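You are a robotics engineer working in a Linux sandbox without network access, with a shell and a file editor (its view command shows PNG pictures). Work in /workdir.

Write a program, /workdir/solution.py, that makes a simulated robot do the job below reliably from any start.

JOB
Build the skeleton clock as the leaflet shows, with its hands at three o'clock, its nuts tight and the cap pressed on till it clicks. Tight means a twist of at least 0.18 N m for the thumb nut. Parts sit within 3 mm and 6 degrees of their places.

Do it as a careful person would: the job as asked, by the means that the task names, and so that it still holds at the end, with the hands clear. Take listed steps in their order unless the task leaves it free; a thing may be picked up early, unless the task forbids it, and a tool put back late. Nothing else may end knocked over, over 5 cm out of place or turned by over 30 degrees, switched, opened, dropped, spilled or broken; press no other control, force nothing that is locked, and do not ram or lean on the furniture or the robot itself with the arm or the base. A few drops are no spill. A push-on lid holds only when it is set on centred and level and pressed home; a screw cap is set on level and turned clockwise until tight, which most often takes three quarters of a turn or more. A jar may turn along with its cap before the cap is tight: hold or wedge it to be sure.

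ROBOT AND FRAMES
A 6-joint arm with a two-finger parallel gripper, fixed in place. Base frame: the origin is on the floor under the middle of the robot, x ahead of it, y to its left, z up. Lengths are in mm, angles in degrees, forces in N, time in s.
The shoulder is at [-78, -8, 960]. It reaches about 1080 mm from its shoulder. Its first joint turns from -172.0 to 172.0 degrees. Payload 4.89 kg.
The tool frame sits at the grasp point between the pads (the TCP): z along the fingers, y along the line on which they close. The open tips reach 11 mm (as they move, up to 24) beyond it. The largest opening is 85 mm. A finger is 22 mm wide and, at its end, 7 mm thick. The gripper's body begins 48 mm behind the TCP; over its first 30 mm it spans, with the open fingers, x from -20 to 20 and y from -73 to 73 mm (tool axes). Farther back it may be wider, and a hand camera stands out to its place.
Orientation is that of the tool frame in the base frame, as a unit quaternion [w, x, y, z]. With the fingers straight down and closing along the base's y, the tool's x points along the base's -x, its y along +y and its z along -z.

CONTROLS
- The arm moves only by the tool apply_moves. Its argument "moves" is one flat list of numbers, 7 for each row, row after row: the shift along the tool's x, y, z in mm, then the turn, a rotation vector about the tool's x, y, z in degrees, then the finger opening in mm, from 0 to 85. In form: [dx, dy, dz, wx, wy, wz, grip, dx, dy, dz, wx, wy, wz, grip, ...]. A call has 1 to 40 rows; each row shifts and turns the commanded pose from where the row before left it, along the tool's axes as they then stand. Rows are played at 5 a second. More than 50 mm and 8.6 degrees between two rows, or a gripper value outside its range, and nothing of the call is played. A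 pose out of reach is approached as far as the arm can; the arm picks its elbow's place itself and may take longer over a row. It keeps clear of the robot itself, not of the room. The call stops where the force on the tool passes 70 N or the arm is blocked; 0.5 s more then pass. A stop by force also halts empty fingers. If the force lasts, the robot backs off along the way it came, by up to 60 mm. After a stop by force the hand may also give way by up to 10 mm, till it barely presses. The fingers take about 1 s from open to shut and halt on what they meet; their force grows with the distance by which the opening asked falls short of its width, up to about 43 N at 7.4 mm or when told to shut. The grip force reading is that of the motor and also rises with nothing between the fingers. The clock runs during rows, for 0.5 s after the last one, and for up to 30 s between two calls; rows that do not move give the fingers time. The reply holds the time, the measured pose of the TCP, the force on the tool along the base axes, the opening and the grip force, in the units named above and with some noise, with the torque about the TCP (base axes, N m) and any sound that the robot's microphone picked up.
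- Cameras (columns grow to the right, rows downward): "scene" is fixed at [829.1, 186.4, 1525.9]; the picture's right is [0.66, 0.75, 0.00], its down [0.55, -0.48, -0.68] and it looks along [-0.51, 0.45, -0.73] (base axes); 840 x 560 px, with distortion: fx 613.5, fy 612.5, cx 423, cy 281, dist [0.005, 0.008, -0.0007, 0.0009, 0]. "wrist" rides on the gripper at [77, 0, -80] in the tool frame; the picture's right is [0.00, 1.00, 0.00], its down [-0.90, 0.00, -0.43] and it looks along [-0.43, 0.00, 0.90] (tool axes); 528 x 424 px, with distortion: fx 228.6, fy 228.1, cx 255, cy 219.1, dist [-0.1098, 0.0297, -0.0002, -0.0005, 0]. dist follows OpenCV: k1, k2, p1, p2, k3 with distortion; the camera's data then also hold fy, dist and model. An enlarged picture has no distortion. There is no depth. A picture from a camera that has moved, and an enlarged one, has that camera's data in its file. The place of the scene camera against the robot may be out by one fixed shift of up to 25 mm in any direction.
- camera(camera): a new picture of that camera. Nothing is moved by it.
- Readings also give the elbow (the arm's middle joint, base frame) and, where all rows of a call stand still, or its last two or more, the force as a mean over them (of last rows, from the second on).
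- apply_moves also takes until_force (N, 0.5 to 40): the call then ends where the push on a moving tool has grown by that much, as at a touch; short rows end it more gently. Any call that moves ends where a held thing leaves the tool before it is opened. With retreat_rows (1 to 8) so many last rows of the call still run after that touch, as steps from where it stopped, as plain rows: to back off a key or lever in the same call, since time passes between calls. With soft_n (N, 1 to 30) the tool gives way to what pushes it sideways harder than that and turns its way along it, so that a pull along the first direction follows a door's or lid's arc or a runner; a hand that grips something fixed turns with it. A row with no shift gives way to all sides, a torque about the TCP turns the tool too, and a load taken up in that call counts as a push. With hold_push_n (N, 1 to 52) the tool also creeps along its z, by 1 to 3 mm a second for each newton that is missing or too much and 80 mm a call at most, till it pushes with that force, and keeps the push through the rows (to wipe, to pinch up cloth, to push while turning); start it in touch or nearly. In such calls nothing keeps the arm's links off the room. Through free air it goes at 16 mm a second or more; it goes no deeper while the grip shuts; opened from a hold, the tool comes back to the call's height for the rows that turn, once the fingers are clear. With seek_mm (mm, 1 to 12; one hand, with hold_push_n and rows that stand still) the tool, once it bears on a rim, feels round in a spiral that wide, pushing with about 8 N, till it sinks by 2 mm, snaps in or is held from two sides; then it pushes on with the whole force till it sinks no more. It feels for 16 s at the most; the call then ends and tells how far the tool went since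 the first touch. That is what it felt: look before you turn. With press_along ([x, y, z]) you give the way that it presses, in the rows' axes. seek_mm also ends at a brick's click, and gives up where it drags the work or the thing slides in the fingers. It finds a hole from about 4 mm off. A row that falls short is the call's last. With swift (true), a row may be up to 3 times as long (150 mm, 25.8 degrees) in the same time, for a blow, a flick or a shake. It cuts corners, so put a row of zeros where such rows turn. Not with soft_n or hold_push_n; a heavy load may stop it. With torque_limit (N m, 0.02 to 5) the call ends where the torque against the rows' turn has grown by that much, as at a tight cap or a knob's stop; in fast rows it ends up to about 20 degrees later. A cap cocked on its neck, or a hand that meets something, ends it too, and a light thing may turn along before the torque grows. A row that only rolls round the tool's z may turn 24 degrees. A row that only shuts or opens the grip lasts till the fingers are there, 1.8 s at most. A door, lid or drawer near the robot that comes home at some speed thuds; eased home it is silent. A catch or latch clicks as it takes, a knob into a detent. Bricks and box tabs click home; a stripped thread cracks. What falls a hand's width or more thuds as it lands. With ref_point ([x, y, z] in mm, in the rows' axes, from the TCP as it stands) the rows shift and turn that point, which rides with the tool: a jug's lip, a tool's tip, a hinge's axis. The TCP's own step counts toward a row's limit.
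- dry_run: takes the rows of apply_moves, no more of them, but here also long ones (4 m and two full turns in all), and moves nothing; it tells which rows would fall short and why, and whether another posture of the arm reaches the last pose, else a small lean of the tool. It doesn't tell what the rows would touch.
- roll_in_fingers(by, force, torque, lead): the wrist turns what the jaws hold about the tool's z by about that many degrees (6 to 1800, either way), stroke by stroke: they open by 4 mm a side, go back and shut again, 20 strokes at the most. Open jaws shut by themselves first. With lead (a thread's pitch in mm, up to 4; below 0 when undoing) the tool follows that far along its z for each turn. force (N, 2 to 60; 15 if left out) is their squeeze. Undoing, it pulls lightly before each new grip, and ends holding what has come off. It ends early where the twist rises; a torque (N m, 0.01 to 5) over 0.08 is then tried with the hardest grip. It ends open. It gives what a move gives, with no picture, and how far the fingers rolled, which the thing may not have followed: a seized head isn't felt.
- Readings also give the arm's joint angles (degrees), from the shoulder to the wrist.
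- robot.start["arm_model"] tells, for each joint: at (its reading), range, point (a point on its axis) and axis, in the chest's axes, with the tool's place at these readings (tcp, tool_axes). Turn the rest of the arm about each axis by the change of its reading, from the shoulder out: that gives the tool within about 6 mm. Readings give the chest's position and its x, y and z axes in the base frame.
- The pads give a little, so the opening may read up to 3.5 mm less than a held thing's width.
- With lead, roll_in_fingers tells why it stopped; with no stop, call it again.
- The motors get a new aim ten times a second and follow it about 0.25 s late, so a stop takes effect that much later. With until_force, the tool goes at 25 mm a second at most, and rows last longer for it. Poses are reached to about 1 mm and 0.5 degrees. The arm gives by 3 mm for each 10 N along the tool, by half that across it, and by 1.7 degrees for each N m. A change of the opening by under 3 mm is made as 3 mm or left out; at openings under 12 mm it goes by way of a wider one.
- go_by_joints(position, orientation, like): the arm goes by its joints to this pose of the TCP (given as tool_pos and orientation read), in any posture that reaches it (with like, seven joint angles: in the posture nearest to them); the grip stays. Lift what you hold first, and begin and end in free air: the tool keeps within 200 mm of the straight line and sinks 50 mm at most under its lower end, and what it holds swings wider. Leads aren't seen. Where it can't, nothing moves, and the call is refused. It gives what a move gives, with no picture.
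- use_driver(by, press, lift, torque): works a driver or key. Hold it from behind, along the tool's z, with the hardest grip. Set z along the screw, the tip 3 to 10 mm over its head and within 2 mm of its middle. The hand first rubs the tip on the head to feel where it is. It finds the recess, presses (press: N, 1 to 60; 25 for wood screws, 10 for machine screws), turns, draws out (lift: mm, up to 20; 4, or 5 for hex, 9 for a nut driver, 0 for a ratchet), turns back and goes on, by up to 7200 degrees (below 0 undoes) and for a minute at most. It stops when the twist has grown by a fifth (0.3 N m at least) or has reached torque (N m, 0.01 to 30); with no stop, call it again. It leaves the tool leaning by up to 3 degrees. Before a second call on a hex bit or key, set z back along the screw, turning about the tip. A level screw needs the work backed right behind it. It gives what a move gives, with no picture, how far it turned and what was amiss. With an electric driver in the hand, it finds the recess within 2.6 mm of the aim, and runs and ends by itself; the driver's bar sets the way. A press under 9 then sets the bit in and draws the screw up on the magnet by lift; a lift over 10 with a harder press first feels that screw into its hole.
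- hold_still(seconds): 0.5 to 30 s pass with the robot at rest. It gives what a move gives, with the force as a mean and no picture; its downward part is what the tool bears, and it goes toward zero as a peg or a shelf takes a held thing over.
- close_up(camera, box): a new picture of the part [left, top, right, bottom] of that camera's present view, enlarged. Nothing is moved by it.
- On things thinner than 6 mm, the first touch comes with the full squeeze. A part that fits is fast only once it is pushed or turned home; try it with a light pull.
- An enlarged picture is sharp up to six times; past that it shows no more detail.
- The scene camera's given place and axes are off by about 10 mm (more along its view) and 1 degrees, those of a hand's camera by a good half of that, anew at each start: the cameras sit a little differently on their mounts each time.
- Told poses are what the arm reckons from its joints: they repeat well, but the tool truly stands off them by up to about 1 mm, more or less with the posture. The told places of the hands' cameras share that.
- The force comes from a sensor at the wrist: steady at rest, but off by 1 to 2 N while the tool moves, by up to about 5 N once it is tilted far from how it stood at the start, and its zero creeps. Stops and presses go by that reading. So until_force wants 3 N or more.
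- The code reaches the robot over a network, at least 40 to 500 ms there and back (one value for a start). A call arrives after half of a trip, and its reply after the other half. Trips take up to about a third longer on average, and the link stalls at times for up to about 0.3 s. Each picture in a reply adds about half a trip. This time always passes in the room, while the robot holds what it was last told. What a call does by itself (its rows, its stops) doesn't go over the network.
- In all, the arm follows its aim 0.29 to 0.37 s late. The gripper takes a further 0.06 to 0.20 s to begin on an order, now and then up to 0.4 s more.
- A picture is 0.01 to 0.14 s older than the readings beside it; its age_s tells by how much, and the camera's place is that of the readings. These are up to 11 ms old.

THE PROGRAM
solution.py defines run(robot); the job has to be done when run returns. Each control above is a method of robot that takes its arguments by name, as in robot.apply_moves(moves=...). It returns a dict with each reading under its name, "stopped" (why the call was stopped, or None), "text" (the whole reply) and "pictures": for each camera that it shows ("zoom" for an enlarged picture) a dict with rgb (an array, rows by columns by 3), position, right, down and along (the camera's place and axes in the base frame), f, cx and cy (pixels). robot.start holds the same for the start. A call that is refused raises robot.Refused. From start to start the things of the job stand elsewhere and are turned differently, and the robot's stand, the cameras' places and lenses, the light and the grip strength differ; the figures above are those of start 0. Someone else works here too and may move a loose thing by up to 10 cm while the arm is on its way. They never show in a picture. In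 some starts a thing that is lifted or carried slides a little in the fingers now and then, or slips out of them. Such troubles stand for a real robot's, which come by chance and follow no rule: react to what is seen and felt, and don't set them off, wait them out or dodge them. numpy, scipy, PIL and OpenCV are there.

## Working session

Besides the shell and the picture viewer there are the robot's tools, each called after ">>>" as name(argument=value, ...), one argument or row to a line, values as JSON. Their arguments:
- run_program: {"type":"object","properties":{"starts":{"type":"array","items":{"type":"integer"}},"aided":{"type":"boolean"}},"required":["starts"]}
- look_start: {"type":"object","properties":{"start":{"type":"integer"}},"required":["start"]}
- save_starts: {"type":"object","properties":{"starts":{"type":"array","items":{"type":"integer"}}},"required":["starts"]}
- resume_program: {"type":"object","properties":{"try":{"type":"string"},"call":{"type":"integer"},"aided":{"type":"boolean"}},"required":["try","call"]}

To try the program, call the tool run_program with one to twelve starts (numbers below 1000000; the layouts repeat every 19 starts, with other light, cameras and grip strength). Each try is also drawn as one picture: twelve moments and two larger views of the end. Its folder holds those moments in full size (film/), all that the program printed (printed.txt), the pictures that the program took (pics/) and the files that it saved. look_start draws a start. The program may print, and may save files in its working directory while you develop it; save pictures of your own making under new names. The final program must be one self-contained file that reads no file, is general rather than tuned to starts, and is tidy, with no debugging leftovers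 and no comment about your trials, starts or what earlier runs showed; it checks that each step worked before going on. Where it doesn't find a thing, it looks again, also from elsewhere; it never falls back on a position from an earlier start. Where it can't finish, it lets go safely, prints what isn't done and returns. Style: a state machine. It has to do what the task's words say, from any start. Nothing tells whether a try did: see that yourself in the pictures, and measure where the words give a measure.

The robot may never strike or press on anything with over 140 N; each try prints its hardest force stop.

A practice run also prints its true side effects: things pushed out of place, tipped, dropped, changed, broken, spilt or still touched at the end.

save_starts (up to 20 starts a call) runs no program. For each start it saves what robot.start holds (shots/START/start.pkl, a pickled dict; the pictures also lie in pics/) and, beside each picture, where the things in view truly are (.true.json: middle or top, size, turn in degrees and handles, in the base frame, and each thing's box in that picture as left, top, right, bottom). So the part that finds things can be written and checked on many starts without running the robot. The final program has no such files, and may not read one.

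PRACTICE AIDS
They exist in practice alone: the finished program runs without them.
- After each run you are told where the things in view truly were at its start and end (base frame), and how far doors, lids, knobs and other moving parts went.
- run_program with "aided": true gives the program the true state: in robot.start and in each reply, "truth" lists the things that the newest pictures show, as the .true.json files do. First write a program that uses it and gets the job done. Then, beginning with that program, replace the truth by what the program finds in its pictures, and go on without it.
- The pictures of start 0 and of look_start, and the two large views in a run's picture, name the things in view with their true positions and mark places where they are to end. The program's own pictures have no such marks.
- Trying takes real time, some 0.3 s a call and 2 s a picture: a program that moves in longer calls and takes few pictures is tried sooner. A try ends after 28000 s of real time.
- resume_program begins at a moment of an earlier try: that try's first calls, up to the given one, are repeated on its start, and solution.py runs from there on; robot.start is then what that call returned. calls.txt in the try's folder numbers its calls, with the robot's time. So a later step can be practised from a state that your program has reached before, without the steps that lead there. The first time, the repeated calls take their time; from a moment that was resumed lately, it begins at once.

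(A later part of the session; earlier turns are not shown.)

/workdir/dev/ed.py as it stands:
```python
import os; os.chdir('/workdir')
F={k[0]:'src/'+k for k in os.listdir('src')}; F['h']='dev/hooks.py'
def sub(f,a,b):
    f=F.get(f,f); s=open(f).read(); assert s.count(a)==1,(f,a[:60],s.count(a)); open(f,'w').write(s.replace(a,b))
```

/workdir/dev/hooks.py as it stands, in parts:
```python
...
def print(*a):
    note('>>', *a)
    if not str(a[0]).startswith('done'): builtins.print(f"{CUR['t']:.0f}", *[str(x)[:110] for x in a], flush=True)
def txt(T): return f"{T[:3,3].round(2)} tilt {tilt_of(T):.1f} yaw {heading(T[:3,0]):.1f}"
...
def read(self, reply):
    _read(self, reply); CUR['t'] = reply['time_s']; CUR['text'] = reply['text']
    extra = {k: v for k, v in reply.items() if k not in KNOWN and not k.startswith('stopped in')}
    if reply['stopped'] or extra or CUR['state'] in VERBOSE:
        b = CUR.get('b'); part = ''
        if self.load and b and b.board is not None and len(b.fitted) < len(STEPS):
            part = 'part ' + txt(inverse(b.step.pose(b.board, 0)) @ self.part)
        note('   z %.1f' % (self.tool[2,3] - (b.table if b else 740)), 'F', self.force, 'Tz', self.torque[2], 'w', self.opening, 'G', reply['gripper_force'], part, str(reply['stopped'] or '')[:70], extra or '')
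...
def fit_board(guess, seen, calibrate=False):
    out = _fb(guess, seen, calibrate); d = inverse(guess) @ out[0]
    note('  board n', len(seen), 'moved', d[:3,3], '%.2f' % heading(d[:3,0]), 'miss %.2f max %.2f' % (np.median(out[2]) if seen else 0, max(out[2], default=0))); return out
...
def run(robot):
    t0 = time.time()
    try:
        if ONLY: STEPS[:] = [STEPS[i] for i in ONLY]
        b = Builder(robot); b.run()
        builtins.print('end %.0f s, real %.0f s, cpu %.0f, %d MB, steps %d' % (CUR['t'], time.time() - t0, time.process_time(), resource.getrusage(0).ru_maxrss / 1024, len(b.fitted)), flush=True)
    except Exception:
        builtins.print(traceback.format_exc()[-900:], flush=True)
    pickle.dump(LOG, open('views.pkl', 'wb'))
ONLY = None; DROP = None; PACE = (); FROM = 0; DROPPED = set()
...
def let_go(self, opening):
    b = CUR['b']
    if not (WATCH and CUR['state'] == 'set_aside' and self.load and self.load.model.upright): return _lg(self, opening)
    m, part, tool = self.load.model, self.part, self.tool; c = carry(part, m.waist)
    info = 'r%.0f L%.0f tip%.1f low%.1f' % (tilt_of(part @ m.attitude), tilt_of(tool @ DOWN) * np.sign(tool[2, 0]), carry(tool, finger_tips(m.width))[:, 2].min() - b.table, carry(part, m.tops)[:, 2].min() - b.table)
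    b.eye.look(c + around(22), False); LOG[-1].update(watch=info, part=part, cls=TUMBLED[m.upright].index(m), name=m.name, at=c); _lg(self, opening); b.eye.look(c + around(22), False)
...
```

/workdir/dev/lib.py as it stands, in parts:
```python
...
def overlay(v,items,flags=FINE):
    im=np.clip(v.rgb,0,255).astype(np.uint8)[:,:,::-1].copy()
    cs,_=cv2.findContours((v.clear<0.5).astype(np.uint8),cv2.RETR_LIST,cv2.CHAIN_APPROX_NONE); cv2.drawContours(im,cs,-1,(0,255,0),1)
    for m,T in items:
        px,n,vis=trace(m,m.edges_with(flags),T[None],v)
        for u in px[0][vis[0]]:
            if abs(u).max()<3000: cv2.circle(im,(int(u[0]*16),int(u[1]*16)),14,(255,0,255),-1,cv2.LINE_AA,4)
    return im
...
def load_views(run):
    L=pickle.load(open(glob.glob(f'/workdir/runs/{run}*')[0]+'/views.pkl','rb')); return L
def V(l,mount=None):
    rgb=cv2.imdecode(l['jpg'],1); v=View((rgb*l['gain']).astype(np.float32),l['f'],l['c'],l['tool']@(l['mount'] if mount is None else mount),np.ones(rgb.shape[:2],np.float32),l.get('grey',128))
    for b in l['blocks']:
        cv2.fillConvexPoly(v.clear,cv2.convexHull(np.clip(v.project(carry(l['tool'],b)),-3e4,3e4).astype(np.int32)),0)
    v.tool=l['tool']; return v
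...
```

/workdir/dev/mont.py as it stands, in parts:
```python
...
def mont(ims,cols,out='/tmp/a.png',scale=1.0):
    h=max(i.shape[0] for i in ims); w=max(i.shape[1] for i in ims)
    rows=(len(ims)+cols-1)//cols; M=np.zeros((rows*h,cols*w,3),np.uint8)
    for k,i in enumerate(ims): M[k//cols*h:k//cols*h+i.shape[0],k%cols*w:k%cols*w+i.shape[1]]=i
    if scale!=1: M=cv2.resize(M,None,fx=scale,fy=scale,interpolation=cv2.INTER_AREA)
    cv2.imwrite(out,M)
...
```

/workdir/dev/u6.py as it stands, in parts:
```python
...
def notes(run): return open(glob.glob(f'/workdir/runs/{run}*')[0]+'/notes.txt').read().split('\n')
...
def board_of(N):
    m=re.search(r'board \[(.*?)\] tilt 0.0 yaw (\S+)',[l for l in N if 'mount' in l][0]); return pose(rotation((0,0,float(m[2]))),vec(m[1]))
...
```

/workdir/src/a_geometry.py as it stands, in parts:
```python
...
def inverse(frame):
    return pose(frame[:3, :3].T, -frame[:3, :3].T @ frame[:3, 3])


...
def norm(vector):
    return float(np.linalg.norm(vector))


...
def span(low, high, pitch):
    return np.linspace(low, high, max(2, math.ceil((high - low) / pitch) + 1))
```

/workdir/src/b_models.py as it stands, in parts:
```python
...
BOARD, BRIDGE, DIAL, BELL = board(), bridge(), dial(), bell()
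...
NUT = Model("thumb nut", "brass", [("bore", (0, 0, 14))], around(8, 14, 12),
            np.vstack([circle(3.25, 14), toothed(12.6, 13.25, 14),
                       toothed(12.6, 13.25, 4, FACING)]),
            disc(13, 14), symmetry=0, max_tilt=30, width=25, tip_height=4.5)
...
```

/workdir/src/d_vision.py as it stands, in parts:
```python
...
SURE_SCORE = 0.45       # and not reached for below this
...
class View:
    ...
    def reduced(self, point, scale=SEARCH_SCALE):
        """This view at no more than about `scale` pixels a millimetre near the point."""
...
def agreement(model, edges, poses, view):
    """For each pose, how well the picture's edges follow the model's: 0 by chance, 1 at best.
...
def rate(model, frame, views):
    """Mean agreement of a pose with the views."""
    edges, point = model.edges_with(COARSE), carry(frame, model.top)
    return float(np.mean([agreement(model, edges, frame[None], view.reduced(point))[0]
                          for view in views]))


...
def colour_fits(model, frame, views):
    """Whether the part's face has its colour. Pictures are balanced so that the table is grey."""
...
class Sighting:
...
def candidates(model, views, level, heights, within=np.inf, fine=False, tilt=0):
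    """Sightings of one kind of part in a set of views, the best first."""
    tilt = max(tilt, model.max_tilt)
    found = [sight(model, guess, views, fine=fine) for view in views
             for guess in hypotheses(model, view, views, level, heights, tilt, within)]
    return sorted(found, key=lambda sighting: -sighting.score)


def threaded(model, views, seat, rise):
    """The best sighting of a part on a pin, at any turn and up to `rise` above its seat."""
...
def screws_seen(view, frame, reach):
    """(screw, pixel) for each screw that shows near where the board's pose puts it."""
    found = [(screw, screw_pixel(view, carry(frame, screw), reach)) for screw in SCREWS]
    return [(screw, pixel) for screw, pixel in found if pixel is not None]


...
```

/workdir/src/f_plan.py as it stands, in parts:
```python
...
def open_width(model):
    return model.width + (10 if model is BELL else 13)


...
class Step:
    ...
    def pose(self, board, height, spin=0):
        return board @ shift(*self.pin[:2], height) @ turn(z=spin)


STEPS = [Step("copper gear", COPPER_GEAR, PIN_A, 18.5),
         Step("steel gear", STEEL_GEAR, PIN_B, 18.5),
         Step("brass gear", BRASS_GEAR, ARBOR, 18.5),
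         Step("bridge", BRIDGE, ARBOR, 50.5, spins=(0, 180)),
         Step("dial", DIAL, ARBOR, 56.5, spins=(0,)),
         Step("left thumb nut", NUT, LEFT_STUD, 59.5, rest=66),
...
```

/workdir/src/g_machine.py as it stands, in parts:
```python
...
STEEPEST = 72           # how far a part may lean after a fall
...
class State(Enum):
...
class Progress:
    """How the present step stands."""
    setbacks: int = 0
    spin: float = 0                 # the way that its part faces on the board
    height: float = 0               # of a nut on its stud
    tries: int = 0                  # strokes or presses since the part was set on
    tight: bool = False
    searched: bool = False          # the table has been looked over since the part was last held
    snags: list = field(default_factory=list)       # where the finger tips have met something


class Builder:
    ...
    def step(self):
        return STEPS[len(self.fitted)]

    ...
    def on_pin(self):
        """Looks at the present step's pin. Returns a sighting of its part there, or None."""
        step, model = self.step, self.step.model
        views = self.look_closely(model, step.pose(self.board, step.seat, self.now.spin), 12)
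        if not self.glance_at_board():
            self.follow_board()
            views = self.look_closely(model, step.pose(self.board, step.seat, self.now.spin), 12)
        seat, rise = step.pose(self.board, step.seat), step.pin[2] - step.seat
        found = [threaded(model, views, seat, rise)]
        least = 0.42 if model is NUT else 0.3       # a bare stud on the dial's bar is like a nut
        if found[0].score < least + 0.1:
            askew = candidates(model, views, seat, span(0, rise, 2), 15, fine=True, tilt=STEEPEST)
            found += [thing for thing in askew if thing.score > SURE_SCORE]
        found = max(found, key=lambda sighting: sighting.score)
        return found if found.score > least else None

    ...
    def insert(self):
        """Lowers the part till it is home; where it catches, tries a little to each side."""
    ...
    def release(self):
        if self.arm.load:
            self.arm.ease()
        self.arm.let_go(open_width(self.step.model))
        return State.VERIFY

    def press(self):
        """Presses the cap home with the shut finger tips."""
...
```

>>> run_program(
  starts=[65,66,67,68,69,70,71,72],
)

```text
start 65: the program ran to its end; ended at 1301 s after 536 calls; force stops 0; side effects: none; picture: runs/036_start65/film.png
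truly, at the start (base frame, mm): clock backboard middle [761.0, 432.0, 790.0], turned -48.0 degrees; copper gear middle [543.0, 550.0, 749.0], turned 85.0 degrees; steel gear middle [552.0, 787.0, 753.0], turned -157.0 degrees; brass gear middle [653.0, 642.0, 755.0], turned -56.0 degrees; steel bridge middle [933.0, 210.0, 755.0], turned -43.0 degrees; clock dial middle [1004.0, 394.0, 752.0], turned -133.0 degrees; hour hand middle [638.0, 529.0, 745.0], turned -36.0 degrees; minute hand middle [566.0, 553.0, 745.0], turned 5.0 degrees; clock bell middle [462.0, 676.0, 750.0], turned 70.0 degrees; thumb nut middle [799.0, 240.0, 747.0], turned -56.0 degrees; thumb nut middle [881.0, 185.0, 747.0], turned -6.0 degrees; thumb nut middle [965.0, 79.0, 747.0], turned -95.0 degrees; brass cap middle [477.0, 600.0, 747.0], turned -162.0 degrees
truly, at the end (base frame, mm): clock backboard middle [761.0, 432.0, 790.0], turned -49.0 degrees; copper gear middle [700.0, 396.0, 767.0], turned 157.0 degrees; steel gear middle [732.0, 382.0, 770.0], turned -158.0 degrees; brass gear middle [744.0, 416.0, 774.0], turned -73.0 degrees; steel bridge middle [744.0, 417.0, 794.0], turned -49.0 degrees; clock dial middle [744.0, 416.0, 804.0], turned -48.0 degrees; hour hand middle [754.0, 405.0, 816.0], turned -138.0 degrees; minute hand middle [761.0, 433.0, 826.0], turned -47.0 degrees; clock bell middle [824.0, 488.0, 781.0], turned 32.0 degrees; thumb nut middle [798.0, 354.0, 807.0], turned -11.0 degrees; thumb nut middle [689.0, 479.0, 807.0], turned 60.0 degrees; thumb nut middle [824.0, 488.0, 799.0], turned -33.0 degrees; brass cap middle [744.0, 416.0, 839.0], turned 174.0 degrees; dial rest middle [988.0, 268.0, 746.0], turned -43.0 degrees; peg board middle [681.0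, 710.0, 752.0], turned -32.0 degrees; leaflet middle [1028.0, 692.0, 873.0], turned -45.0 degrees
384 ALIGN: the dial has moved in the fingers
end 1301 s, real 1462 s, cpu 80, 323 MB, steps 12

start 66: the program ran to its end; ended at 1066 s after 493 calls; force stops 0; side effects: none; picture: runs/036_start66/film.png
truly, at the start (base frame, mm): clock backboard middle [730.0, 294.0, 790.0], turned -39.0 degrees; copper gear middle [530.0, 226.0, 748.0], turned 49.0 degrees; steel gear middle [494.0, 599.0, 765.0], turned -42.0 degrees; brass gear middle [390.0, 627.0, 755.0], turned -176.0 degrees; steel bridge middle [824.0, 57.0, 755.0], turned -57.0 degrees; clock dial middle [1011.0, 83.0, 755.0], turned -96.0 degrees; hour hand middle [612.0, 398.0, 745.0], turned -47.0 degrees; minute hand middle [518.0, 337.0, 745.0], turned 55.0 degrees; clock bell middle [516.0, 438.0, 750.0], turned 168.0 degrees; thumb nut middle [620.0, 128.0, 747.0], turned 159.0 degrees; thumb nut middle [796.0, -15.0, 747.0], turned -54.0 degrees; thumb nut middle [872.0, -98.0, 747.0], turned -122.0 degrees; brass cap middle [423.0, 473.0, 747.0], turned 28.0 degrees
truly, at the end (base frame, mm): clock backboard middle [730.0, 294.0, 790.0], turned -39.0 degrees; copper gear middle [675.0, 248.0, 767.0], turned 117.0 degrees; steel gear middle [709.0, 239.0, 770.0], turned -15.0 degrees; brass gear middle [715.0, 275.0, 774.0], turned 129.0 degrees; steel bridge middle [715.0, 276.0, 794.0], turned -39.0 degrees; clock dial middle [715.0, 275.0, 804.0], turned -39.0 degrees; hour hand middle [726.0, 265.0, 816.0], turned -129.0 degrees; minute hand middle [730.0, 294.0, 826.0], turned -38.0 degrees; clock bell middle [783.0, 359.0, 781.0], turned 154.0 degrees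; thumb nut middle [650.0, 328.0, 807.0], turned -144.0 degrees; thumb nut middle [779.0, 223.0, 807.0], turned 1.0 degrees; thumb nut middle [783.0, 359.0, 799.0], turned -52.0 degrees; brass cap middle [715.0, 275.0, 839.0], turned 25.0 degrees; dial rest middle [892.0, 101.0, 746.0], turned -57.0 degrees; leaflet middle [970.0, 490.0, 873.0], turned -50.0 degrees; peg board middle [590.0, 562.0, 752.0], turned -40.0 degrees
end 1066 s, real 1261 s, cpu 76, 313 MB, steps 12

start 67: the program ran to its end; ended at 1224 s after 541 calls; force stops 0; side effects: none; picture: runs/036_start67/film.png
truly, at the start (base frame, mm): clock backboard middle [819.0, 450.0, 790.0], turned -38.0 degrees; copper gear middle [385.0, 636.0, 748.0], turned 123.0 degrees; steel gear middle [745.0, 631.0, 753.0], turned 116.0 degrees; brass gear middle [586.0, 400.0, 756.0], turned -43.0 degrees; steel bridge middle [950.0, 205.0, 755.0], turned -24.0 degrees; clock dial middle [1039.0, 329.0, 759.0], turned -168.0 degrees; hour hand middle [617.0, 395.0, 745.0], turned 47.0 degrees; minute hand middle [575.0, 603.0, 745.0], turned 106.0 degrees; clock bell middle [471.0, 586.0, 750.0], turned -28.0 degrees; thumb nut middle [769.0, 206.0, 747.0], turned -125.0 degrees; thumb nut middle [880.0, 155.0, 747.0], turned 13.0 degrees; thumb nut middle [809.0, 158.0, 747.0], turned 167.0 degrees; brass cap middle [553.0, 672.0, 747.0], turned -142.0 degrees
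truly, at the end (base frame, mm): clock backboard middle [818.0, 449.0, 790.0], turned -38.0 degrees; copper gear middle [764.0, 403.0, 767.0], turned 58.0 degrees; steel gear middle [798.0, 395.0, 770.0], turned 154.0 degrees; brass gear middle [803.0, 430.0, 774.0], turned 10.0 degrees; steel bridge middle [803.0, 430.0, 794.0], turned -38.0 degrees; clock dial middle [803.0, 431.0, 804.0], turned -38.0 degrees; hour hand middle [815.0, 422.0, 816.0], turned -128.0 degrees; minute hand middle [817.0, 450.0, 826.0], turned -35.0 degrees; clock bell middle [870.0, 515.0, 781.0], turned -54.0 degrees; thumb nut middle [738.0, 482.0, 807.0], turned -71.0 degrees; thumb nut middle [868.0, 379.0, 807.0], turned 69.0 degrees; thumb nut middle [870.0, 515.0, 799.0], turned -116.0 degrees; brass cap middle [803.0, 431.0, 839.0], turned 179.0 degrees; dial rest middle [983.0, 278.0, 746.0], turned -24.0 degrees; leaflet middle [1016.0, 688.0, 873.0], turned -45.0 degrees; peg board middle [700.0, 722.0, 752.0], turned -33.0 degrees
753 GRASP: the thumb nut is no longer where it lay
end 1224 s, real 1440 s, cpu 85, 360 MB, steps 12

start 68: the program ran to its end; ended at 1110 s after 487 calls; force stops 0; side effects: none; picture: runs/036_start68/film.png
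truly, at the start (base frame, mm): clock backboard middle [779.0, 385.0, 790.0], turned -53.0 degrees; copper gear middle [503.0, 385.0, 748.0], turned 127.0 degrees; steel gear middle [617.0, 698.0, 751.0], turned -18.0 degrees; brass gear middle [372.0, 481.0, 755.0], turned 65.0 degrees; steel bridge middle [899.0, 95.0, 755.0], turned -45.0 degrees; clock dial middle [990.0, 222.0, 758.0], turned -101.0 degrees; hour hand middle [604.0, 442.0, 745.0], turned 136.0 degrees; minute hand middle [522.0, 451.0, 745.0], turned -52.0 degrees; clock bell middle [454.0, 708.0, 750.0], turned 31.0 degrees; thumb nut middle [721.0, 191.0, 747.0], turned -14.0 degrees; thumb nut middle [804.0, 44.0, 747.0], turned 97.0 degrees; thumb nut middle [923.0, -67.0, 747.0], turned -67.0 degrees; brass cap middle [496.0, 486.0, 747.0], turned -77.0 degrees; peg board middle [599.0, 575.0, 752.0], turned -45.0 degrees
truly, at the end (base frame, mm): clock backboard middle [779.0, 385.0, 790.0], turned -53.0 degrees; copper gear middle [714.0, 355.0, 767.0], turned 67.0 degrees; steel gear middle [746.0, 338.0, 770.0], turned 7.0 degrees; brass gear middle [760.0, 371.0, 774.0], turned 42.0 degrees; steel bridge middle [759.0, 371.0, 794.0], turned -53.0 degrees; clock dial middle [760.0, 370.0, 804.0], turned -54.0 degrees; hour hand middle [768.0, 359.0, 816.0], turned -143.0 degrees; minute hand middle [778.0, 385.0, 826.0], turned -52.0 degrees; clock bell middle [846.0, 435.0, 781.0], turned 40.0 degrees; thumb nut middle [710.0, 437.0, 807.0], turned 47.0 degrees; thumb nut middle [809.0, 304.0, 807.0], turned 163.0 degrees; thumb nut middle [846.0, 436.0, 799.0], turned 4.0 degrees; brass cap middle [759.0, 371.0, 839.0], turned -46.0 degrees; leaflet middle [982.0, 575.0, 873.0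], turned -43.0 degrees; peg board middle [599.0, 575.0, 752.0], turned -45.0 degrees; dial rest middle [956.0, 152.0, 746.0], turned -45.0 degrees
end 1109 s, real 1321 s, cpu 74, 313 MB, steps 12

start 69: the program ran to its end; ended at 1166 s after 547 calls; force stops 0; side effects: none; picture: runs/036_start69/film.png
truly, at the start (base frame, mm): clock backboard middle [789.0, 418.0, 790.0], turned -44.0 degrees; copper gear middle [541.0, 359.0, 748.0], turned -104.0 degrees; steel gear middle [509.0, 451.0, 751.0], turned 134.0 degrees; brass gear middle [557.0, 626.0, 755.0], turned 176.0 degrees; steel bridge middle [904.0, 183.0, 755.0], turned -33.0 degrees; clock dial middle [1007.0, 334.0, 759.0], turned -45.0 degrees; hour hand middle [590.0, 425.0, 745.0], turned -67.0 degrees; minute hand middle [603.0, 535.0, 745.0], turned -113.0 degrees; clock bell middle [371.0, 551.0, 750.0], turned -31.0 degrees; thumb nut middle [787.0, 140.0, 747.0], turned 24.0 degrees; thumb nut middle [855.0, 28.0, 747.0], turned -156.0 degrees; thumb nut middle [837.0, 91.0, 747.0], turned -107.0 degrees; brass cap middle [498.0, 596.0, 747.0], turned -32.0 degrees
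truly, at the end (base frame, mm): clock backboard middle [789.0, 418.0, 790.0], turned -44.0 degrees; copper gear middle [731.0, 377.0, 767.0], turned -152.0 degrees; steel gear middle [764.0, 366.0, 770.0], turned 161.0 degrees; brass gear middle [772.0, 401.0, 774.0], turned 162.0 degrees; steel bridge middle [772.0, 402.0, 794.0], turned -44.0 degrees; clock dial middle [773.0, 401.0, 804.0], turned -44.0 degrees; hour hand middle [784.0, 391.0, 816.0], turned -132.0 degrees; minute hand middle [789.0, 418.0, 826.0], turned -44.0 degrees; clock bell middle [847.0, 479.0, 781.0], turned -64.0 degrees; thumb nut middle [847.0, 479.0, 799.0], turned 93.0 degrees; thumb nut middle [712.0, 458.0, 807.0], turned -81.0 degrees; thumb nut middle [832.0, 344.0, 807.0], turned -56.0 degrees; brass cap middle [772.0, 401.0, 839.0], turned -63.0 degrees; leaflet middle [958.0, 637.0, 873.0], turned -44.0 degrees; dial rest middle [947.0, 250.0, 746.0], turned -33.0 degrees; peg board middle [602.0, 689.0, 752.0], turned -45.0 degrees
end 1166 s, real 1440 s, cpu 78, 312 MB, steps 12

start 70: the program ran to its end; ended at 1125 s after 474 calls; force stops 0; side effects: none; picture: runs/036_start70/film.png
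truly, at the start (base frame, mm): clock backboard middle [453.0, 727.0, 790.0], turned 2.0 degrees; copper gear middle [105.0, 800.0, 762.0], turned -143.0 degrees; steel gear middle [54.0, 915.0, 751.0], turned 48.0 degrees; brass gear middle [236.0, 898.0, 755.0], turned 46.0 degrees; steel bridge middle [742.0, 697.0, 755.0], turned 3.0 degrees; clock dial middle [685.0, 582.0, 747.0], turned -3.0 degrees; hour hand middle [271.0, 671.0, 745.0], turned -65.0 degrees; minute hand middle [182.0, 688.0, 745.0], turned -120.0 degrees; clock bell middle [167.0, 608.0, 750.0], turned -93.0 degrees; thumb nut middle [593.0, 625.0, 747.0], turned -123.0 degrees; thumb nut middle [695.0, 605.0, 747.0], turned -5.0 degrees; thumb nut middle [842.0, 607.0, 747.0], turned 131.0 degrees; brass cap middle [239.0, 625.0, 747.0], turned 142.0 degrees
truly, at the end (base frame, mm): clock backboard middle [452.0, 726.0, 790.0], turned 2.0 degrees; copper gear middle [441.0, 656.0, 767.0], turned -174.0 degrees; steel gear middle [472.0, 672.0, 770.0], turned 74.0 degrees; brass gear middle [453.0, 703.0, 774.0], turned 15.0 degrees; steel bridge middle [454.0, 703.0, 794.0], turned 2.0 degrees; clock dial middle [453.0, 702.0, 804.0], turned 2.0 degrees; hour hand middle [468.0, 703.0, 816.0], turned -89.0 degrees; minute hand middle [452.0, 726.0, 826.0], turned 2.0 degrees; clock bell middle [449.0, 810.0, 781.0], turned -91.0 degrees; thumb nut middle [536.0, 706.0, 807.0], turned -76.0 degrees; thumb nut middle [370.0, 699.0, 807.0], turned 54.0 degrees; thumb nut middle [449.0, 810.0, 799.0], turned 170.0 degrees; brass cap middle [453.0, 703.0, 839.0], turned 131.0 degrees; leaflet middle [491.0, 1067.0, 873.0], turned 1.0 degrees; dial rest middle [737.0, 777.0, 746.0],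 turned 3.0 degrees; peg board middle [136.0, 821.0, 752.0], turned 0.0 degrees
end 1125 s, real 1297 s, cpu 70, 330 MB, steps 12

start 71: the program ran to its end; ended at 1511 s after 710 calls; force stops 0; side effects: none; picture: runs/036_start71/film.png
truly, at the start (base frame, mm): clock backboard middle [795.0, 233.0, 790.0], turned 129.0 degrees; copper gear middle [533.0, 269.0, 748.0], turned 131.0 degrees; steel gear middle [585.0, 339.0, 751.0], turned -47.0 degrees; brass gear middle [617.0, 600.0, 769.0], turned 52.0 degrees; steel bridge middle [947.0, -24.0, 755.0], turned -27.0 degrees; clock dial middle [1064.0, 108.0, 759.0], turned -111.0 degrees; hour hand middle [594.0, 193.0, 745.0], turned -43.0 degrees; minute hand middle [554.0, 384.0, 745.0], turned 132.0 degrees; clock bell middle [496.0, 465.0, 750.0], turned 28.0 degrees; thumb nut middle [695.0, 51.0, 747.0], turned -152.0 degrees; thumb nut middle [755.0, 4.0, 747.0], turned -76.0 degrees; thumb nut middle [829.0, -12.0, 747.0], turned 138.0 degrees; brass cap middle [446.0, 512.0, 747.0], turned -96.0 degrees
truly, at the end (base frame, mm): clock backboard middle [795.0, 234.0, 790.0], turned 129.0 degrees; copper gear middle [859.0, 267.0, 767.0], turned 117.0 degrees; steel gear middle [827.0, 282.0, 770.0], turned -15.0 degrees; brass gear middle [814.0, 249.0, 774.0], turned 34.0 degrees; steel bridge middle [814.0, 249.0, 794.0], turned -51.0 degrees; clock dial middle [814.0, 248.0, 804.0], turned 129.0 degrees; hour hand middle [804.0, 261.0, 816.0], turned 39.0 degrees; minute hand middle [796.0, 234.0, 826.0], turned 129.0 degrees; clock bell middle [729.0, 180.0, 781.0], turned -7.0 degrees; thumb nut middle [866.0, 184.0, 807.0], turned -98.0 degrees; thumb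 nut middle [730.0, 181.0, 799.0], turned -16.0 degrees; thumb nut middle [762.0, 313.0, 807.0], turned -154.0 degrees; brass cap middle [814.0, 249.0, 839.0], turned -158.0 degrees; leaflet middle [968.0, 499.0, 873.0], turned -47.0 degrees; dial rest middle [982.0, 48.0, 746.0], turned -27.0 degrees; peg board middle [684.0, 512.0, 752.0], turned -37.0 degrees
790 GRASP: the fingers closed to 42.4 mm, not on the bell
1034 GRASP: the bell is no longer where it lay
end 1511 s, real 1621 s, cpu 121, 405 MB, steps 12

start 72: the program ran to its end; ended at 1044 s after 512 calls; force stops 0; side effects: none; picture: runs/036_start72/film.png
truly, at the start (base frame, mm): clock backboard middle [802.0, 324.0, 790.0], turned -51.0 degrees; copper gear middle [536.0, 253.0, 748.0], turned 123.0 degrees; steel gear middle [734.0, 500.0, 766.0], turned 165.0 degrees; brass gear middle [644.0, 466.0, 755.0], turned 52.0 degrees; steel bridge middle [936.0, 93.0, 755.0], turned -24.0 degrees; clock dial middle [1009.0, 222.0, 756.0], turned -126.0 degrees; hour hand middle [626.0, 456.0, 745.0], turned -115.0 degrees; minute hand middle [602.0, 357.0, 745.0], turned -112.0 degrees; clock bell middle [506.0, 473.0, 750.0], turned -39.0 degrees; thumb nut middle [796.0, 68.0, 747.0], turned 160.0 degrees; thumb nut middle [869.0, 17.0, 747.0], turned -103.0 degrees; thumb nut middle [904.0, -43.0, 747.0], turned 107.0 degrees; brass cap middle [461.0, 526.0, 747.0], turned 121.0 degrees; peg board middle [669.0, 553.0, 752.0], turned -56.0 degrees
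truly, at the end (base frame, mm): clock backboard middle [802.0, 323.0, 790.0], turned -51.0 degrees; copper gear middle [739.0, 289.0, 767.0], turned 80.0 degrees; steel gear middle [770.0, 274.0, 770.0], turned -158.0 degrees; brass gear middle [783.0, 308.0, 774.0], turned 44.0 degrees; steel bridge middle [784.0, 307.0, 794.0], turned -51.0 degrees; clock dial middle [783.0, 307.0, 804.0], turned -51.0 degrees; hour hand middle [792.0, 296.0, 816.0], turned -143.0 degrees; minute hand middle [802.0, 323.0, 826.0], turned -51.0 degrees; clock bell middle [867.0, 376.0, 781.0], turned -66.0 degrees; thumb nut middle [836.0, 244.0, 807.0], turned -152.0 degrees; thumb nut middle [731.0, 372.0, 807.0], turned -34.0 degrees; thumb nut middle [867.0, 376.0, 799.0], turned -179.0 degrees; brass cap middle [783.0, 308.0, 839.0], turned 70.0 degrees; dial rest middle [968.0, 166.0, 746.0], turned -24.0 degrees; leaflet middle [957.0, 604.0, 873.0], turned -42.0 degrees; peg board middle [669.0, 553.0, 752.0], turned -56.0 degrees
end 1044 s, real 1348 s, cpu 75, 307 MB, steps 12
```

```bash
cd /workdir && grep -v "board n\|survey    \|    z " runs/036_start71/notes.txt | awk '$1>735 && $1<1130' | cut -c1-165 | sed 's/  */ /g' | head -70; echo; grep -v "board n\|survey    \|    z " runs/036_start65/notes.txt | awk '$1>335 && $1<470' | cut -c1-165 | sed 's/  */ /g' | head -24
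```

```text
 748.7 grasp load [497.51 465.13 740.09] tilt 0.0 yaw 0.2
 748.7 align -- bell pic 83
 753.0 align in hand pic 84 d [ 0.44 0.14 -0.84] rot [-0.17 -1.47 -0.09] score 0.65
 756.6 insert -- bell pic 85
 761.4 release -- bell pic 85
 763.8 verify -- bell pic 85
 771.2 verify on pin [ 0.38 3.1 40.62] tilt 58.1 yaw 17.1 0.45
 771.2 choose_g -- bell pic 88
 771.2 choose_g bell [727.87 178.9 780.71] tilt 58.1 yaw 146.1 0.45 lean 8 posture [596. 29.] spot None
 771.2 grasp -- bell pic 88
 790.3 grasp >> GRASP: the fingers closed to 42.4 mm, not on the bell
 790.3 recover -- bell pic 89
 793.5 survey -- bell pic 89
 844.2 locate -- bell pic 102
 844.2 search_c -- bell pic 102
 868.9 search_c bell [731.07 181.12 770.54] tilt 1.5 yaw -0.5 0.50
 868.9 search_c thumb nut [756.22 3.12 739.21] tilt 1.0 yaw 0.0 0.84
 868.9 search_c minute hand [572.09 400.91 739.68] tilt 1.2 yaw 131.9 0.74
 868.9 search_c cap [446.54 512.75 739.8 ] tilt 0.7 yaw 0.0 0.71
 868.9 search_c hour hand [584.21 181.49 739.27] tilt 0.5 yaw -41.9 0.70
 868.9 locate -- bell pic 106
 876.8 locate -- bell pic 108
 876.8 search_c -- bell pic 108
 888.7 search_c bell [731.27 181.34 771.36] tilt 1.3 yaw 1.3 0.52
 888.7 search_c thumb nut [756.22 3.12 739.21] tilt 1.0 yaw 0.0 0.84
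 888.7 search_c minute hand [572.09 400.91 739.68] tilt 1.2 yaw 131.9 0.74
 888.7 search_c cap [446.54 512.75 739.8 ] tilt 0.7 yaw 0.0 0.71
 888.7 search_c hour hand [584.21 181.49 739.27] tilt 0.5 yaw -41.9 0.70
 888.7 locate -- bell pic 112
 898.1 locate -- bell pic 114
 898.1 search_c -- bell pic 114
 910.9 search_c bell [731.42 180.05 769.62] tilt 0.6 yaw -0.6 0.47
 910.9 search_c thumb nut [756.22 3.12 739.21] tilt 1.0 yaw 0.0 0.84
 910.9 search_c minute hand [572.09 400.91 739.68] tilt 1.2 yaw 131.9 0.74
 910.9 search_c cap [446.54 512.75 739.8 ] tilt 0.7 yaw 0.0 0.71
 910.9 search_c hour hand [584.21 181.49 739.27] tilt 0.5 yaw -41.9 0.70
 910.9 locate -- bell pic 118
 919.6 locate -- bell pic 120
 919.6 search_c -- bell pic 120
 931.6 search_c bell [731.1 180.98 771.05] tilt 1.1 yaw 0.3 0.53
 931.6 search_c thumb nut [756.22 3.12 739.21] tilt 1.0 yaw 0.0 0.84
 931.6 search_c minute hand [572.09 400.91 739.68] tilt 1.2 yaw 131.9 0.74
 931.6 search_c cap [446.54 512.75 739.8 ] tilt 0.7 yaw 0.0 0.71
 931.6 search_c hour hand [584.21 181.49 739.27] tilt 0.5 yaw -41.9 0.70
 931.6 locate -- bell pic 124
 939.1 locate -- bell pic 126
 939.1 search_c -- bell pic 126
 951.3 search_c bell [731.36 180.86 770.49] tilt 1.2 yaw 0.1 0.51
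 951.3 search_c thumb nut [756.22 3.12 739.21] tilt 1.0 yaw 0.0 0.84
 951.3 search_c minute hand [572.09 400.91 739.68] tilt 1.2 yaw 131.9 0.74
 951.3 search_c cap [446.54 512.75 739.8 ] tilt 0.7 yaw 0.0 0.71
 951.3 search_c hour hand [584.21 181.49 739.27] tilt 0.5 yaw -41.9 0.70
 951.3 locate -- bell pic 130
 959.0 locate -- bell pic 132
 959.0 search_c -- bell pic 132
 972.0 search_c bell [731.09 181.09 771.06] tilt 1.3 yaw -0.2 0.53
 972.0 search_c thumb nut [756.22 3.12 739.21] tilt 1.0 yaw 0.0 0.84
 972.0 search_c minute hand [572.09 400.91 739.68] tilt 1.2 yaw 131.9 0.74
 972.0 search_c cap [446.54 512.75 739.8 ] tilt 0.7 yaw 0.0 0.71
 972.0 search_c hour hand [584.21 181.49 739.27] tilt 0.5 yaw -41.9 0.70
 972.0 locate -- bell pic 136
 979.7 choose_g -- bell pic 138
 979.7 choose_g bell [180] [733.11 185.22 753.32] tilt 12.6 yaw -0.6 0.50 lean 20 posture [601. 110.] spot [621.01 286.23 760.71] tilt 68.3 yaw 12.1
 979.7 grasp -- bell pic 138
 1000.2 grasp load [732.68 185.27 753.16] tilt 12.5 yaw -0.5
 1000.2 set_asid -- bell pic 139
 1016.3 locate -- bell pic 139
 1027.7 choose_g -- bell pic 141
 1027.7 choose_g bell [628.45 244.38 740.09] tilt 0.0 yaw 0.6 0.78 lean 0 posture [506. -2.] spot None
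 1027.7 grasp -- bell pic 141

 336.3 verify on pin [ 0.07 0.61 50.51] tilt 0.2 yaw 0.0 0.52
 336.3 verify >> done: bridge
 336.3 locate -- dial pic 56
 345.6 choose_g -- dial pic 58
 345.6 choose_g dial [1005.42 392.54 746.63] tilt 7.3 yaw -133.0 0.86 lean 38 posture [797. 134.] spot None
 345.6 grasp -- dial pic 58
 363.9 grasp load [1005.14 392.4 746.85] tilt 7.4 yaw -133.0
 363.9 align -- dial pic 59
 384.1 align in hand pic 62 d [-0.54 -0.1 -0.43] rot [-7. -0.89 8.7 ] score 0.61
 384.1 align >> ALIGN: the dial has moved in the fingers
 384.1 recover -- dial pic 63
 384.1 align -- dial pic 63
 384.1 set_asid -- dial pic 63
 390.3 set_asid in hand pic 63 d [0.02 0.12 0.02] rot [-0.05 -0.25 -0.09] score 0.66
 400.0 locate -- dial pic 64
 410.8 choose_g -- dial pic 66
 410.8 choose_g dial [354.85 661.3 741.71] tilt 0.0 yaw -59.8 0.83 lean 0 posture [614. -53.] spot None
 410.8 grasp -- dial pic 66
 424.1 grasp load [354.81 661.28 741.71] tilt 0.0 yaw -59.8
 424.1 align -- dial pic 67
 429.0 align in hand pic 68 d [-0.37 0.02 0. ] rot [ 0.11 0.03 -0.06] score 0.68
 434.2 insert -- dial pic 69
 440.0 release -- dial pic 69
 442.7 verify -- dial pic 69
```

View /workdir/runs/036_start71/film.png

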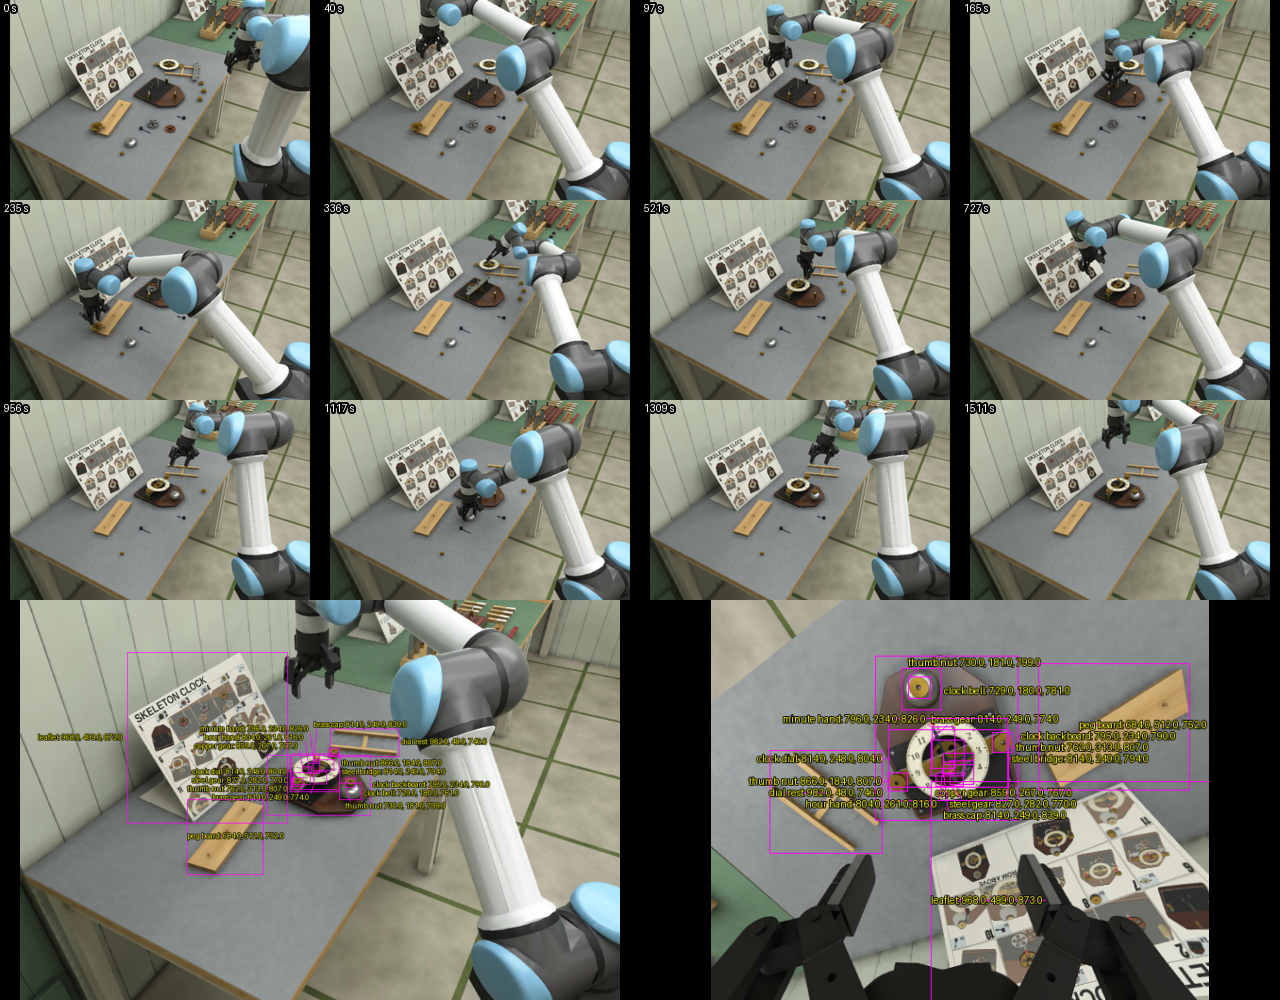

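```bash
cd /workdir && python3 - <<'EOF'
import glob,re,collections
S=collections.defaultdict(list)
for f in sorted(glob.glob('runs/0[23][26]_start*/notes.txt')):
    if not re.search(r'0(22|26|36)_',f): continue
    ls=open(f).read().split('\n')
    for i,l in enumerate(ls):
        if '>> done:' in l and 'on pin' in ls[i-1]: S[l.split('done: ')[1]].append(float(ls[i-1].split()[-1]))
for k,v in S.items(): print(k, len(v), sorted(v)[:6], max(v))
EOF
cd dev; cat > w17.py <<'EOF'
from u6 import *
run='036_start71'; L=load_views(run); B=board_of(notes(run)); step=STEPS[7]; ims=[]
vs=[V(L[i]) for i in (85,86)]; seat=step.pose(B,step.seat)
f=threaded(BELL,vs,seat,31.5); print(txt(inverse(seat)@f.pose),f.score,[rate(BELL,seat,[v]) for v in vs],colour_fits(BELL,seat,vs))
ims+=[overlay(v,[]) for v in vs]+[overlay(v,[(BELL,f.pose)]) for v in vs]
mont(ims,4,scale=0.6)
EOF
python3 w17.py
```

```text
copper gear 28 [0.65, 0.66, 0.67, 0.7, 0.7, 0.71] 0.74
steel gear 28 [0.66, 0.66, 0.67, 0.67, 0.68, 0.68] 0.79
brass gear 28 [0.55, 0.56, 0.56, 0.57, 0.57, 0.57] 0.64
bridge 28 [0.49, 0.5, 0.5, 0.5, 0.5, 0.5] 0.58
dial 27 [0.63, 0.63, 0.64, 0.64, 0.64, 0.64] 0.69
left thumb nut 27 [0.55, 0.55, 0.56, 0.57, 0.57, 0.57] 0.65
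right thumb nut 27 [0.55, 0.55, 0.55, 0.55, 0.55, 0.56] 0.62
bell 26 [0.36, 0.37, 0.37, 0.37, 0.38, 0.38] 0.51
bell's thumb nut 25 [0.62, 0.64, 0.64, 0.65, 0.66, 0.66] 0.74
hour hand at three 25 [0.42, 0.44, 0.44, 0.46, 0.46, 0.46] 0.52
minute hand at twelve 23 [0.38, 0.39, 0.43, 0.44, 0.44, 0.45] 0.49
cap 23 [0.42, 0.42, 0.43, 0.43, 0.43, 0.44] 0.58
[-0.07 -0.57  5.01] tilt 0.1 yaw -0.2 0.2838381028944446 [0.20625604248046875, 0.23508585177785982] True
```

View /tmp/a.png

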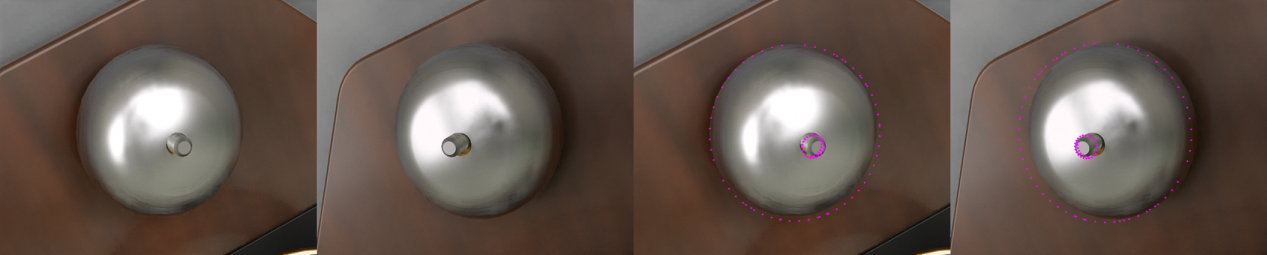

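```bash
cd /workdir/dev; cat > w18.py <<'EOF'
from u6 import *
import glob,re,os
step=STEPS[7]; pres=[]; absn=[]
for f in sorted(glob.glob('/workdir/runs/0[23]*_start*/notes.txt')):
    run=f.split('/')[-2]
    if int(run[:3])<22 or not os.path.exists(f.replace('notes.txt','views.pkl')): continue
    ls=open(f).read().split('\n'); L=None; seen=False
    for i,l in enumerate(ls):
        m=re.search(r'verify +-- bell pic (\d+)',l)
        if not m: continue
        L=L or load_views(run); n=int(m.group(1)); B=board_of(notes(run)); prev=[x for x in ls[:i] if ' -- ' in x][-1].split()[1]
        vs=[V(L[k]) for k in (n,n+1)]; v=V(L[n+2]); s=[(v,*x) for x in screws_seen(v,B,4)]
        if s: B=fit_board(B,s)[0]
        seat=step.pose(B,step.seat); t=threaded(BELL,vs,seat,0); d=(inverse(seat)@t.pose)[:3,3]
        hi=np.mean([agreement(BELL,BELL.edges,seat,v.reduced(seat[:3,3],2.5))[0] for v in vs])
        (pres if prev=='release' else absn).append((round(rate(BELL,seat,vs),2),round(float(hi),2),int(colour_fits(BELL,seat,vs)),round(t.score,2),round(norm(d[:2]),1),round(float(d[2]),1),run[1:3]+'/'+run[9:]))
print(len(pres)); print(*sorted(pres)[:9],sep='\n'); print('dz',sorted(p[5] for p in pres)[-4:],'dxy',sorted(p[4] for p in pres)[-4:], 'colour',sum(p[2] for p in pres)); print(len(absn)); print(*sorted(absn)[-6:],sep='\n'); print('colour',sum(p[2] for p in absn))
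EOF
python3 w18.py
```

```text
34
(0.16, 0.12, 1, np.float64(0.37), 2.6, 0.2, '36/67')
(0.24, 0.18, 1, np.float64(0.37), 1.0, -0.3, '36/71')
(0.25, 0.24, 1, np.float64(0.33), 0.7, 0.6, '22/52')
(0.29, 0.26, 1, np.float64(0.37), 0.8, -0.2, '26/62')
(0.32, 0.28, 1, np.float64(0.36), 0.2, 0.9, '22/51')
(0.32, 0.28, 1, np.float64(0.47), 0.8, -0.2, '22/41')
(0.32, 0.3, 1, np.float64(0.37), 0.4, 0.1, '22/43')
(0.34, 0.26, 1, np.float64(0.41), 0.7, 0.3, '23/44')
(0.34, 0.27, 1, np.float64(0.37), 0.8, -0.0, '26/61')
dz [0.7, 0.7, 0.8, 0.9] dxy [1.1, 1.1, 1.3, 2.6] colour 34
40
(0.27, 0.17, 0, np.float64(0.0), 0.2, -1.1, '26/64')
(0.27, 0.18, 0, np.float64(0.0), 0.5, -0.8, '22/53')
(0.27, 0.18, 0, np.float64(0.0), 0.5, -0.6, '22/53')
(0.27, 0.19, 0, np.float64(0.0), 0.2, -1.2, '26/64')
(0.27, 0.19, 0, np.float64(0.0), 0.5, -1.6, '22/50')
(0.28, 0.17, 0, np.float64(0.0), 0.2, -1.6, '23/49')
colour 2
```

```bash
cd /workdir && cat > /tmp/e1.py <<'EOF'
import sys; sys.path.insert(0,'/workdir/dev')
from ed import *
sub('g', '''    tight: bool = False
''', '''    just_set_on: bool = False       # it was felt to come to rest there, and not looked at since
    tight: bool = False
''')
sub('g', '''        found = [threaded(model, views, seat, rise)]
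        least = 0.42 if model is NUT else 0.3       # a bare stud on the dial's bar is like a nut
        if found[0].score < least + 0.1:
            askew = candidates(model, views, seat, span(0, rise, 2), 15, fine=True, tilt=STEEPEST)
            found += [thing for thing in askew if thing.score > SURE_SCORE]
''', '''        felt, self.now.just_set_on = self.now.just_set_on, False
        if felt and model is BELL and colour_fits(model, seat, views):
            return Sighting(model, seat)            # it mirrors the board, so its edges are faint
        found = [threaded(model, views, seat, height) for height in (0, rise)]
        least = 0.42 if model is NUT else 0.3       # a bare stud on the dial's bar is like a nut
        if all(thing.score < (least if felt else least + 0.1) for thing in found):
            askew = candidates(model, views, seat, span(0, rise, 2), 15, fine=True, tilt=STEEPEST)
            found += [thing for thing in askew if thing.score > SURE_SCORE]
''')
sub('g', '''        self.arm.let_go(open_width(self.step.model))
        return State.VERIFY
''', '''        self.arm.let_go(open_width(self.step.model))
        self.now.just_set_on = True
        return State.VERIFY
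''')
EOF
python3 /tmp/e1.py; sed -n 249,253p src/b_models.py; cd dev; cat > w19.py <<'EOF'
# margins of the on-pin checks: height and centring of accepted sightings
import glob,re,collections
S=collections.defaultdict(list)
for f in sorted(glob.glob('/workdir/runs/0[2-9]*_start*/notes.txt')):
    if not re.search(r'0(22|26|36|37|38|39)_',f): continue
    ls=open(f).read().split('\n')
    for i,l in enumerate(ls):
        if '>> done:' in l and 'on pin' in ls[i-1]:
            n=[float(x) for x in re.findall(r'-?\d+\.\d*',ls[i-1].split('on pin')[1])]; S[l.split('done: ')[1]].append(n)
        elif 'on pin [' in l and 'done' not in ls[i+1] and 'press' not in ls[i+1]: print(f.split('/')[-2], ' '.join(l.split()), '|', ' '.join(ls[i+1].split()[1:6]))
import numpy as np
for k,v in S.items():
    v=np.array(v); print(k, 'xy max %.1f z %.1f..%.1f tilt %.1f'%(np.hypot(v[:,0],v[:,1]).max(), v[:,2].min(), v[:,2].max(), v[:,3].max()))
EOF
python3 w19.py
```

```text
TUMBLED = {BELL: [upturned_bell()],
           NUT: tumbled(NUT, [(7, 0, 5, ()), (13, 5, 14)], "nut", ON_HEAD, ON_SIDE),
           CAP: tumbled(CAP, [(7.5, 0, 11, (-1,)), (7.5, 11, 15, (1,), 0.875)], "brass", *CAP_TURNS),
           HOUR_HAND: tumbled(HOUR_HAND, [(8, 0, 10)], "hub", *HAND_TURNS),
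           MINUTE_HAND: tumbled(MINUTE_HAND, [(8, 0, 10)], "hub", *HAND_TURNS)}
022_start43 847.7 verify on pin [ 2.56 -0.21 30.95] tilt 5.5 yaw 0.3 0.38 | choose_g -- bell pic 88
022_start43 1017.3 verify on pin [-0.19 -0.41 52.57] tilt 0.1 yaw -0.0 0.59 | run_down -- bell's thumb nut
022_start43 1084.5 verify on pin [-0.1 -0.42 49.4 ] tilt 0.3 yaw -0.0 0.59 | run_down -- bell's thumb nut
022_start43 1115.5 verify on pin [-0.33 -0.52 48.54] tilt 0.0 yaw -0.0 0.58 | run_down -- bell's thumb nut
022_start49 1143.8 verify on pin [ 0.46 0.01 80.89] tilt 0.3 yaw 11.9 0.48 | choose_g -- minute hand at
022_start50 1299.6 verify on pin [ 0.17 0.03 70.81] tilt 0.1 yaw -94.0 0.50 | choose_g -- hour hand at
022_start52 1259.0 verify on pin [ 0.18 -0.52 71.34] tilt 0.1 yaw -86.1 0.49 | choose_g -- hour hand at
022_start53 1200.8 verify on pin [ 0.32 0.2 70.59] tilt 0.0 yaw -103.0 0.49 | choose_g -- hour hand at
026_start61 907.5 verify on pin [-0.01 0.15 57.51] tilt 0.0 yaw -0.0 0.79 | run_down -- bell's thumb nut
026_start61 1179.2 verify on pin [-0.23 -0.26 80.52] tilt 0.1 yaw -8.8 0.39 | choose_g -- minute hand at
026_start63 1260.8 verify on pin [-0.36 0.24 79.05] tilt 0.1 yaw -88.0 0.35 | choose_g -- minute hand at
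026_start63 1280.0 verify on pin [-0.38 0.2 78.9 ] tilt 0.0 yaw -88.1 0.36 | choose_g -- minute hand at
026_start63 1299.8 verify on pin [-0.26 0.12 79.43] tilt 0.1 yaw -88.1 0.36 | choose_g -- minute hand at
026_start63 1319.5 verify on pin [-0.37 0.35 78.87] tilt 0.1 yaw -87.9 0.35 | choose_g -- minute hand at
026_start63 1339.7 verify on pin [-0.37 0.2 79.17] tilt 0.1 yaw -88.0 0.35 | choose_g -- minute hand at
026_start63 1359.5 verify on pin [-0.4 -0.14 79.29] tilt 0.1 yaw -87.9 0.35 | choose_g -- minute hand at
026_start63 1379.0 verify on pin [-0.26 0.1 79.33] tilt 0.1 yaw -87.8 0.35 | choose_g -- minute hand at
026_start63 1396.4 verify on pin [-0.22 0.45 78.75] tilt 0.1 yaw -88.0 0.36 | choose_g -- minute hand at
026_start64 431.9 verify on pin [-0.23 0.21 56.46] tilt 0.1 yaw 10.4 0.71 | choose_g -- dial pic 86
026_start64 453.0 verify on pin [ 0.27 -0.24 56.34] tilt 0.1 yaw 11.5 0.74 | choose_g -- dial pic 90
036_start65 1184.6 verify on pin [ 0.63 0.19 80.18] tilt 0.0 yaw 11.2 0.49 | choose_g -- minute hand at
036_start69 1030.3 verify on pin [-0.14 0.59 70.39] tilt 0.2 yaw -101.9 0.48 | choose_g -- hour hand at
036_start71 771.2 verify on pin [ 0.38 3.1 40.62] tilt 58.1 yaw 17.1 0.45 | choose_g -- bell pic 88
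036_start71 1357.9 verify on pin [ 0.19 -0.21 70.73] tilt 0.2 yaw -77.6 0.48 | choose_g -- hour hand at
copper gear xy max 0.8 z 17.9..19.3 tilt 0.5
steel gear xy max 0.7 z 17.9..19.1 tilt 0.4
brass gear xy max 0.8 z 17.9..19.4 tilt 0.3
bridge xy max 0.9 z 50.0..51.3 tilt 0.4
dial xy max 1.2 z 56.1..57.2 tilt 0.4
left thumb nut xy max 0.7 z 59.1..60.0 tilt 0.2
right thumb nut xy max 0.9 z 59.1..60.3 tilt 0.3
bell xy max 1.3 z 28.1..31.3 tilt 1.6
bell's thumb nut xy max 0.6 z 51.0..52.5 tilt 0.4
hour hand at three xy max 0.8 z 69.3..71.2 tilt 0.2
minute hand at twelve xy max 0.8 z 79.8..81.6 tilt 0.3
cap xy max 1.0 z 90.8..92.2 tilt 0.2
```

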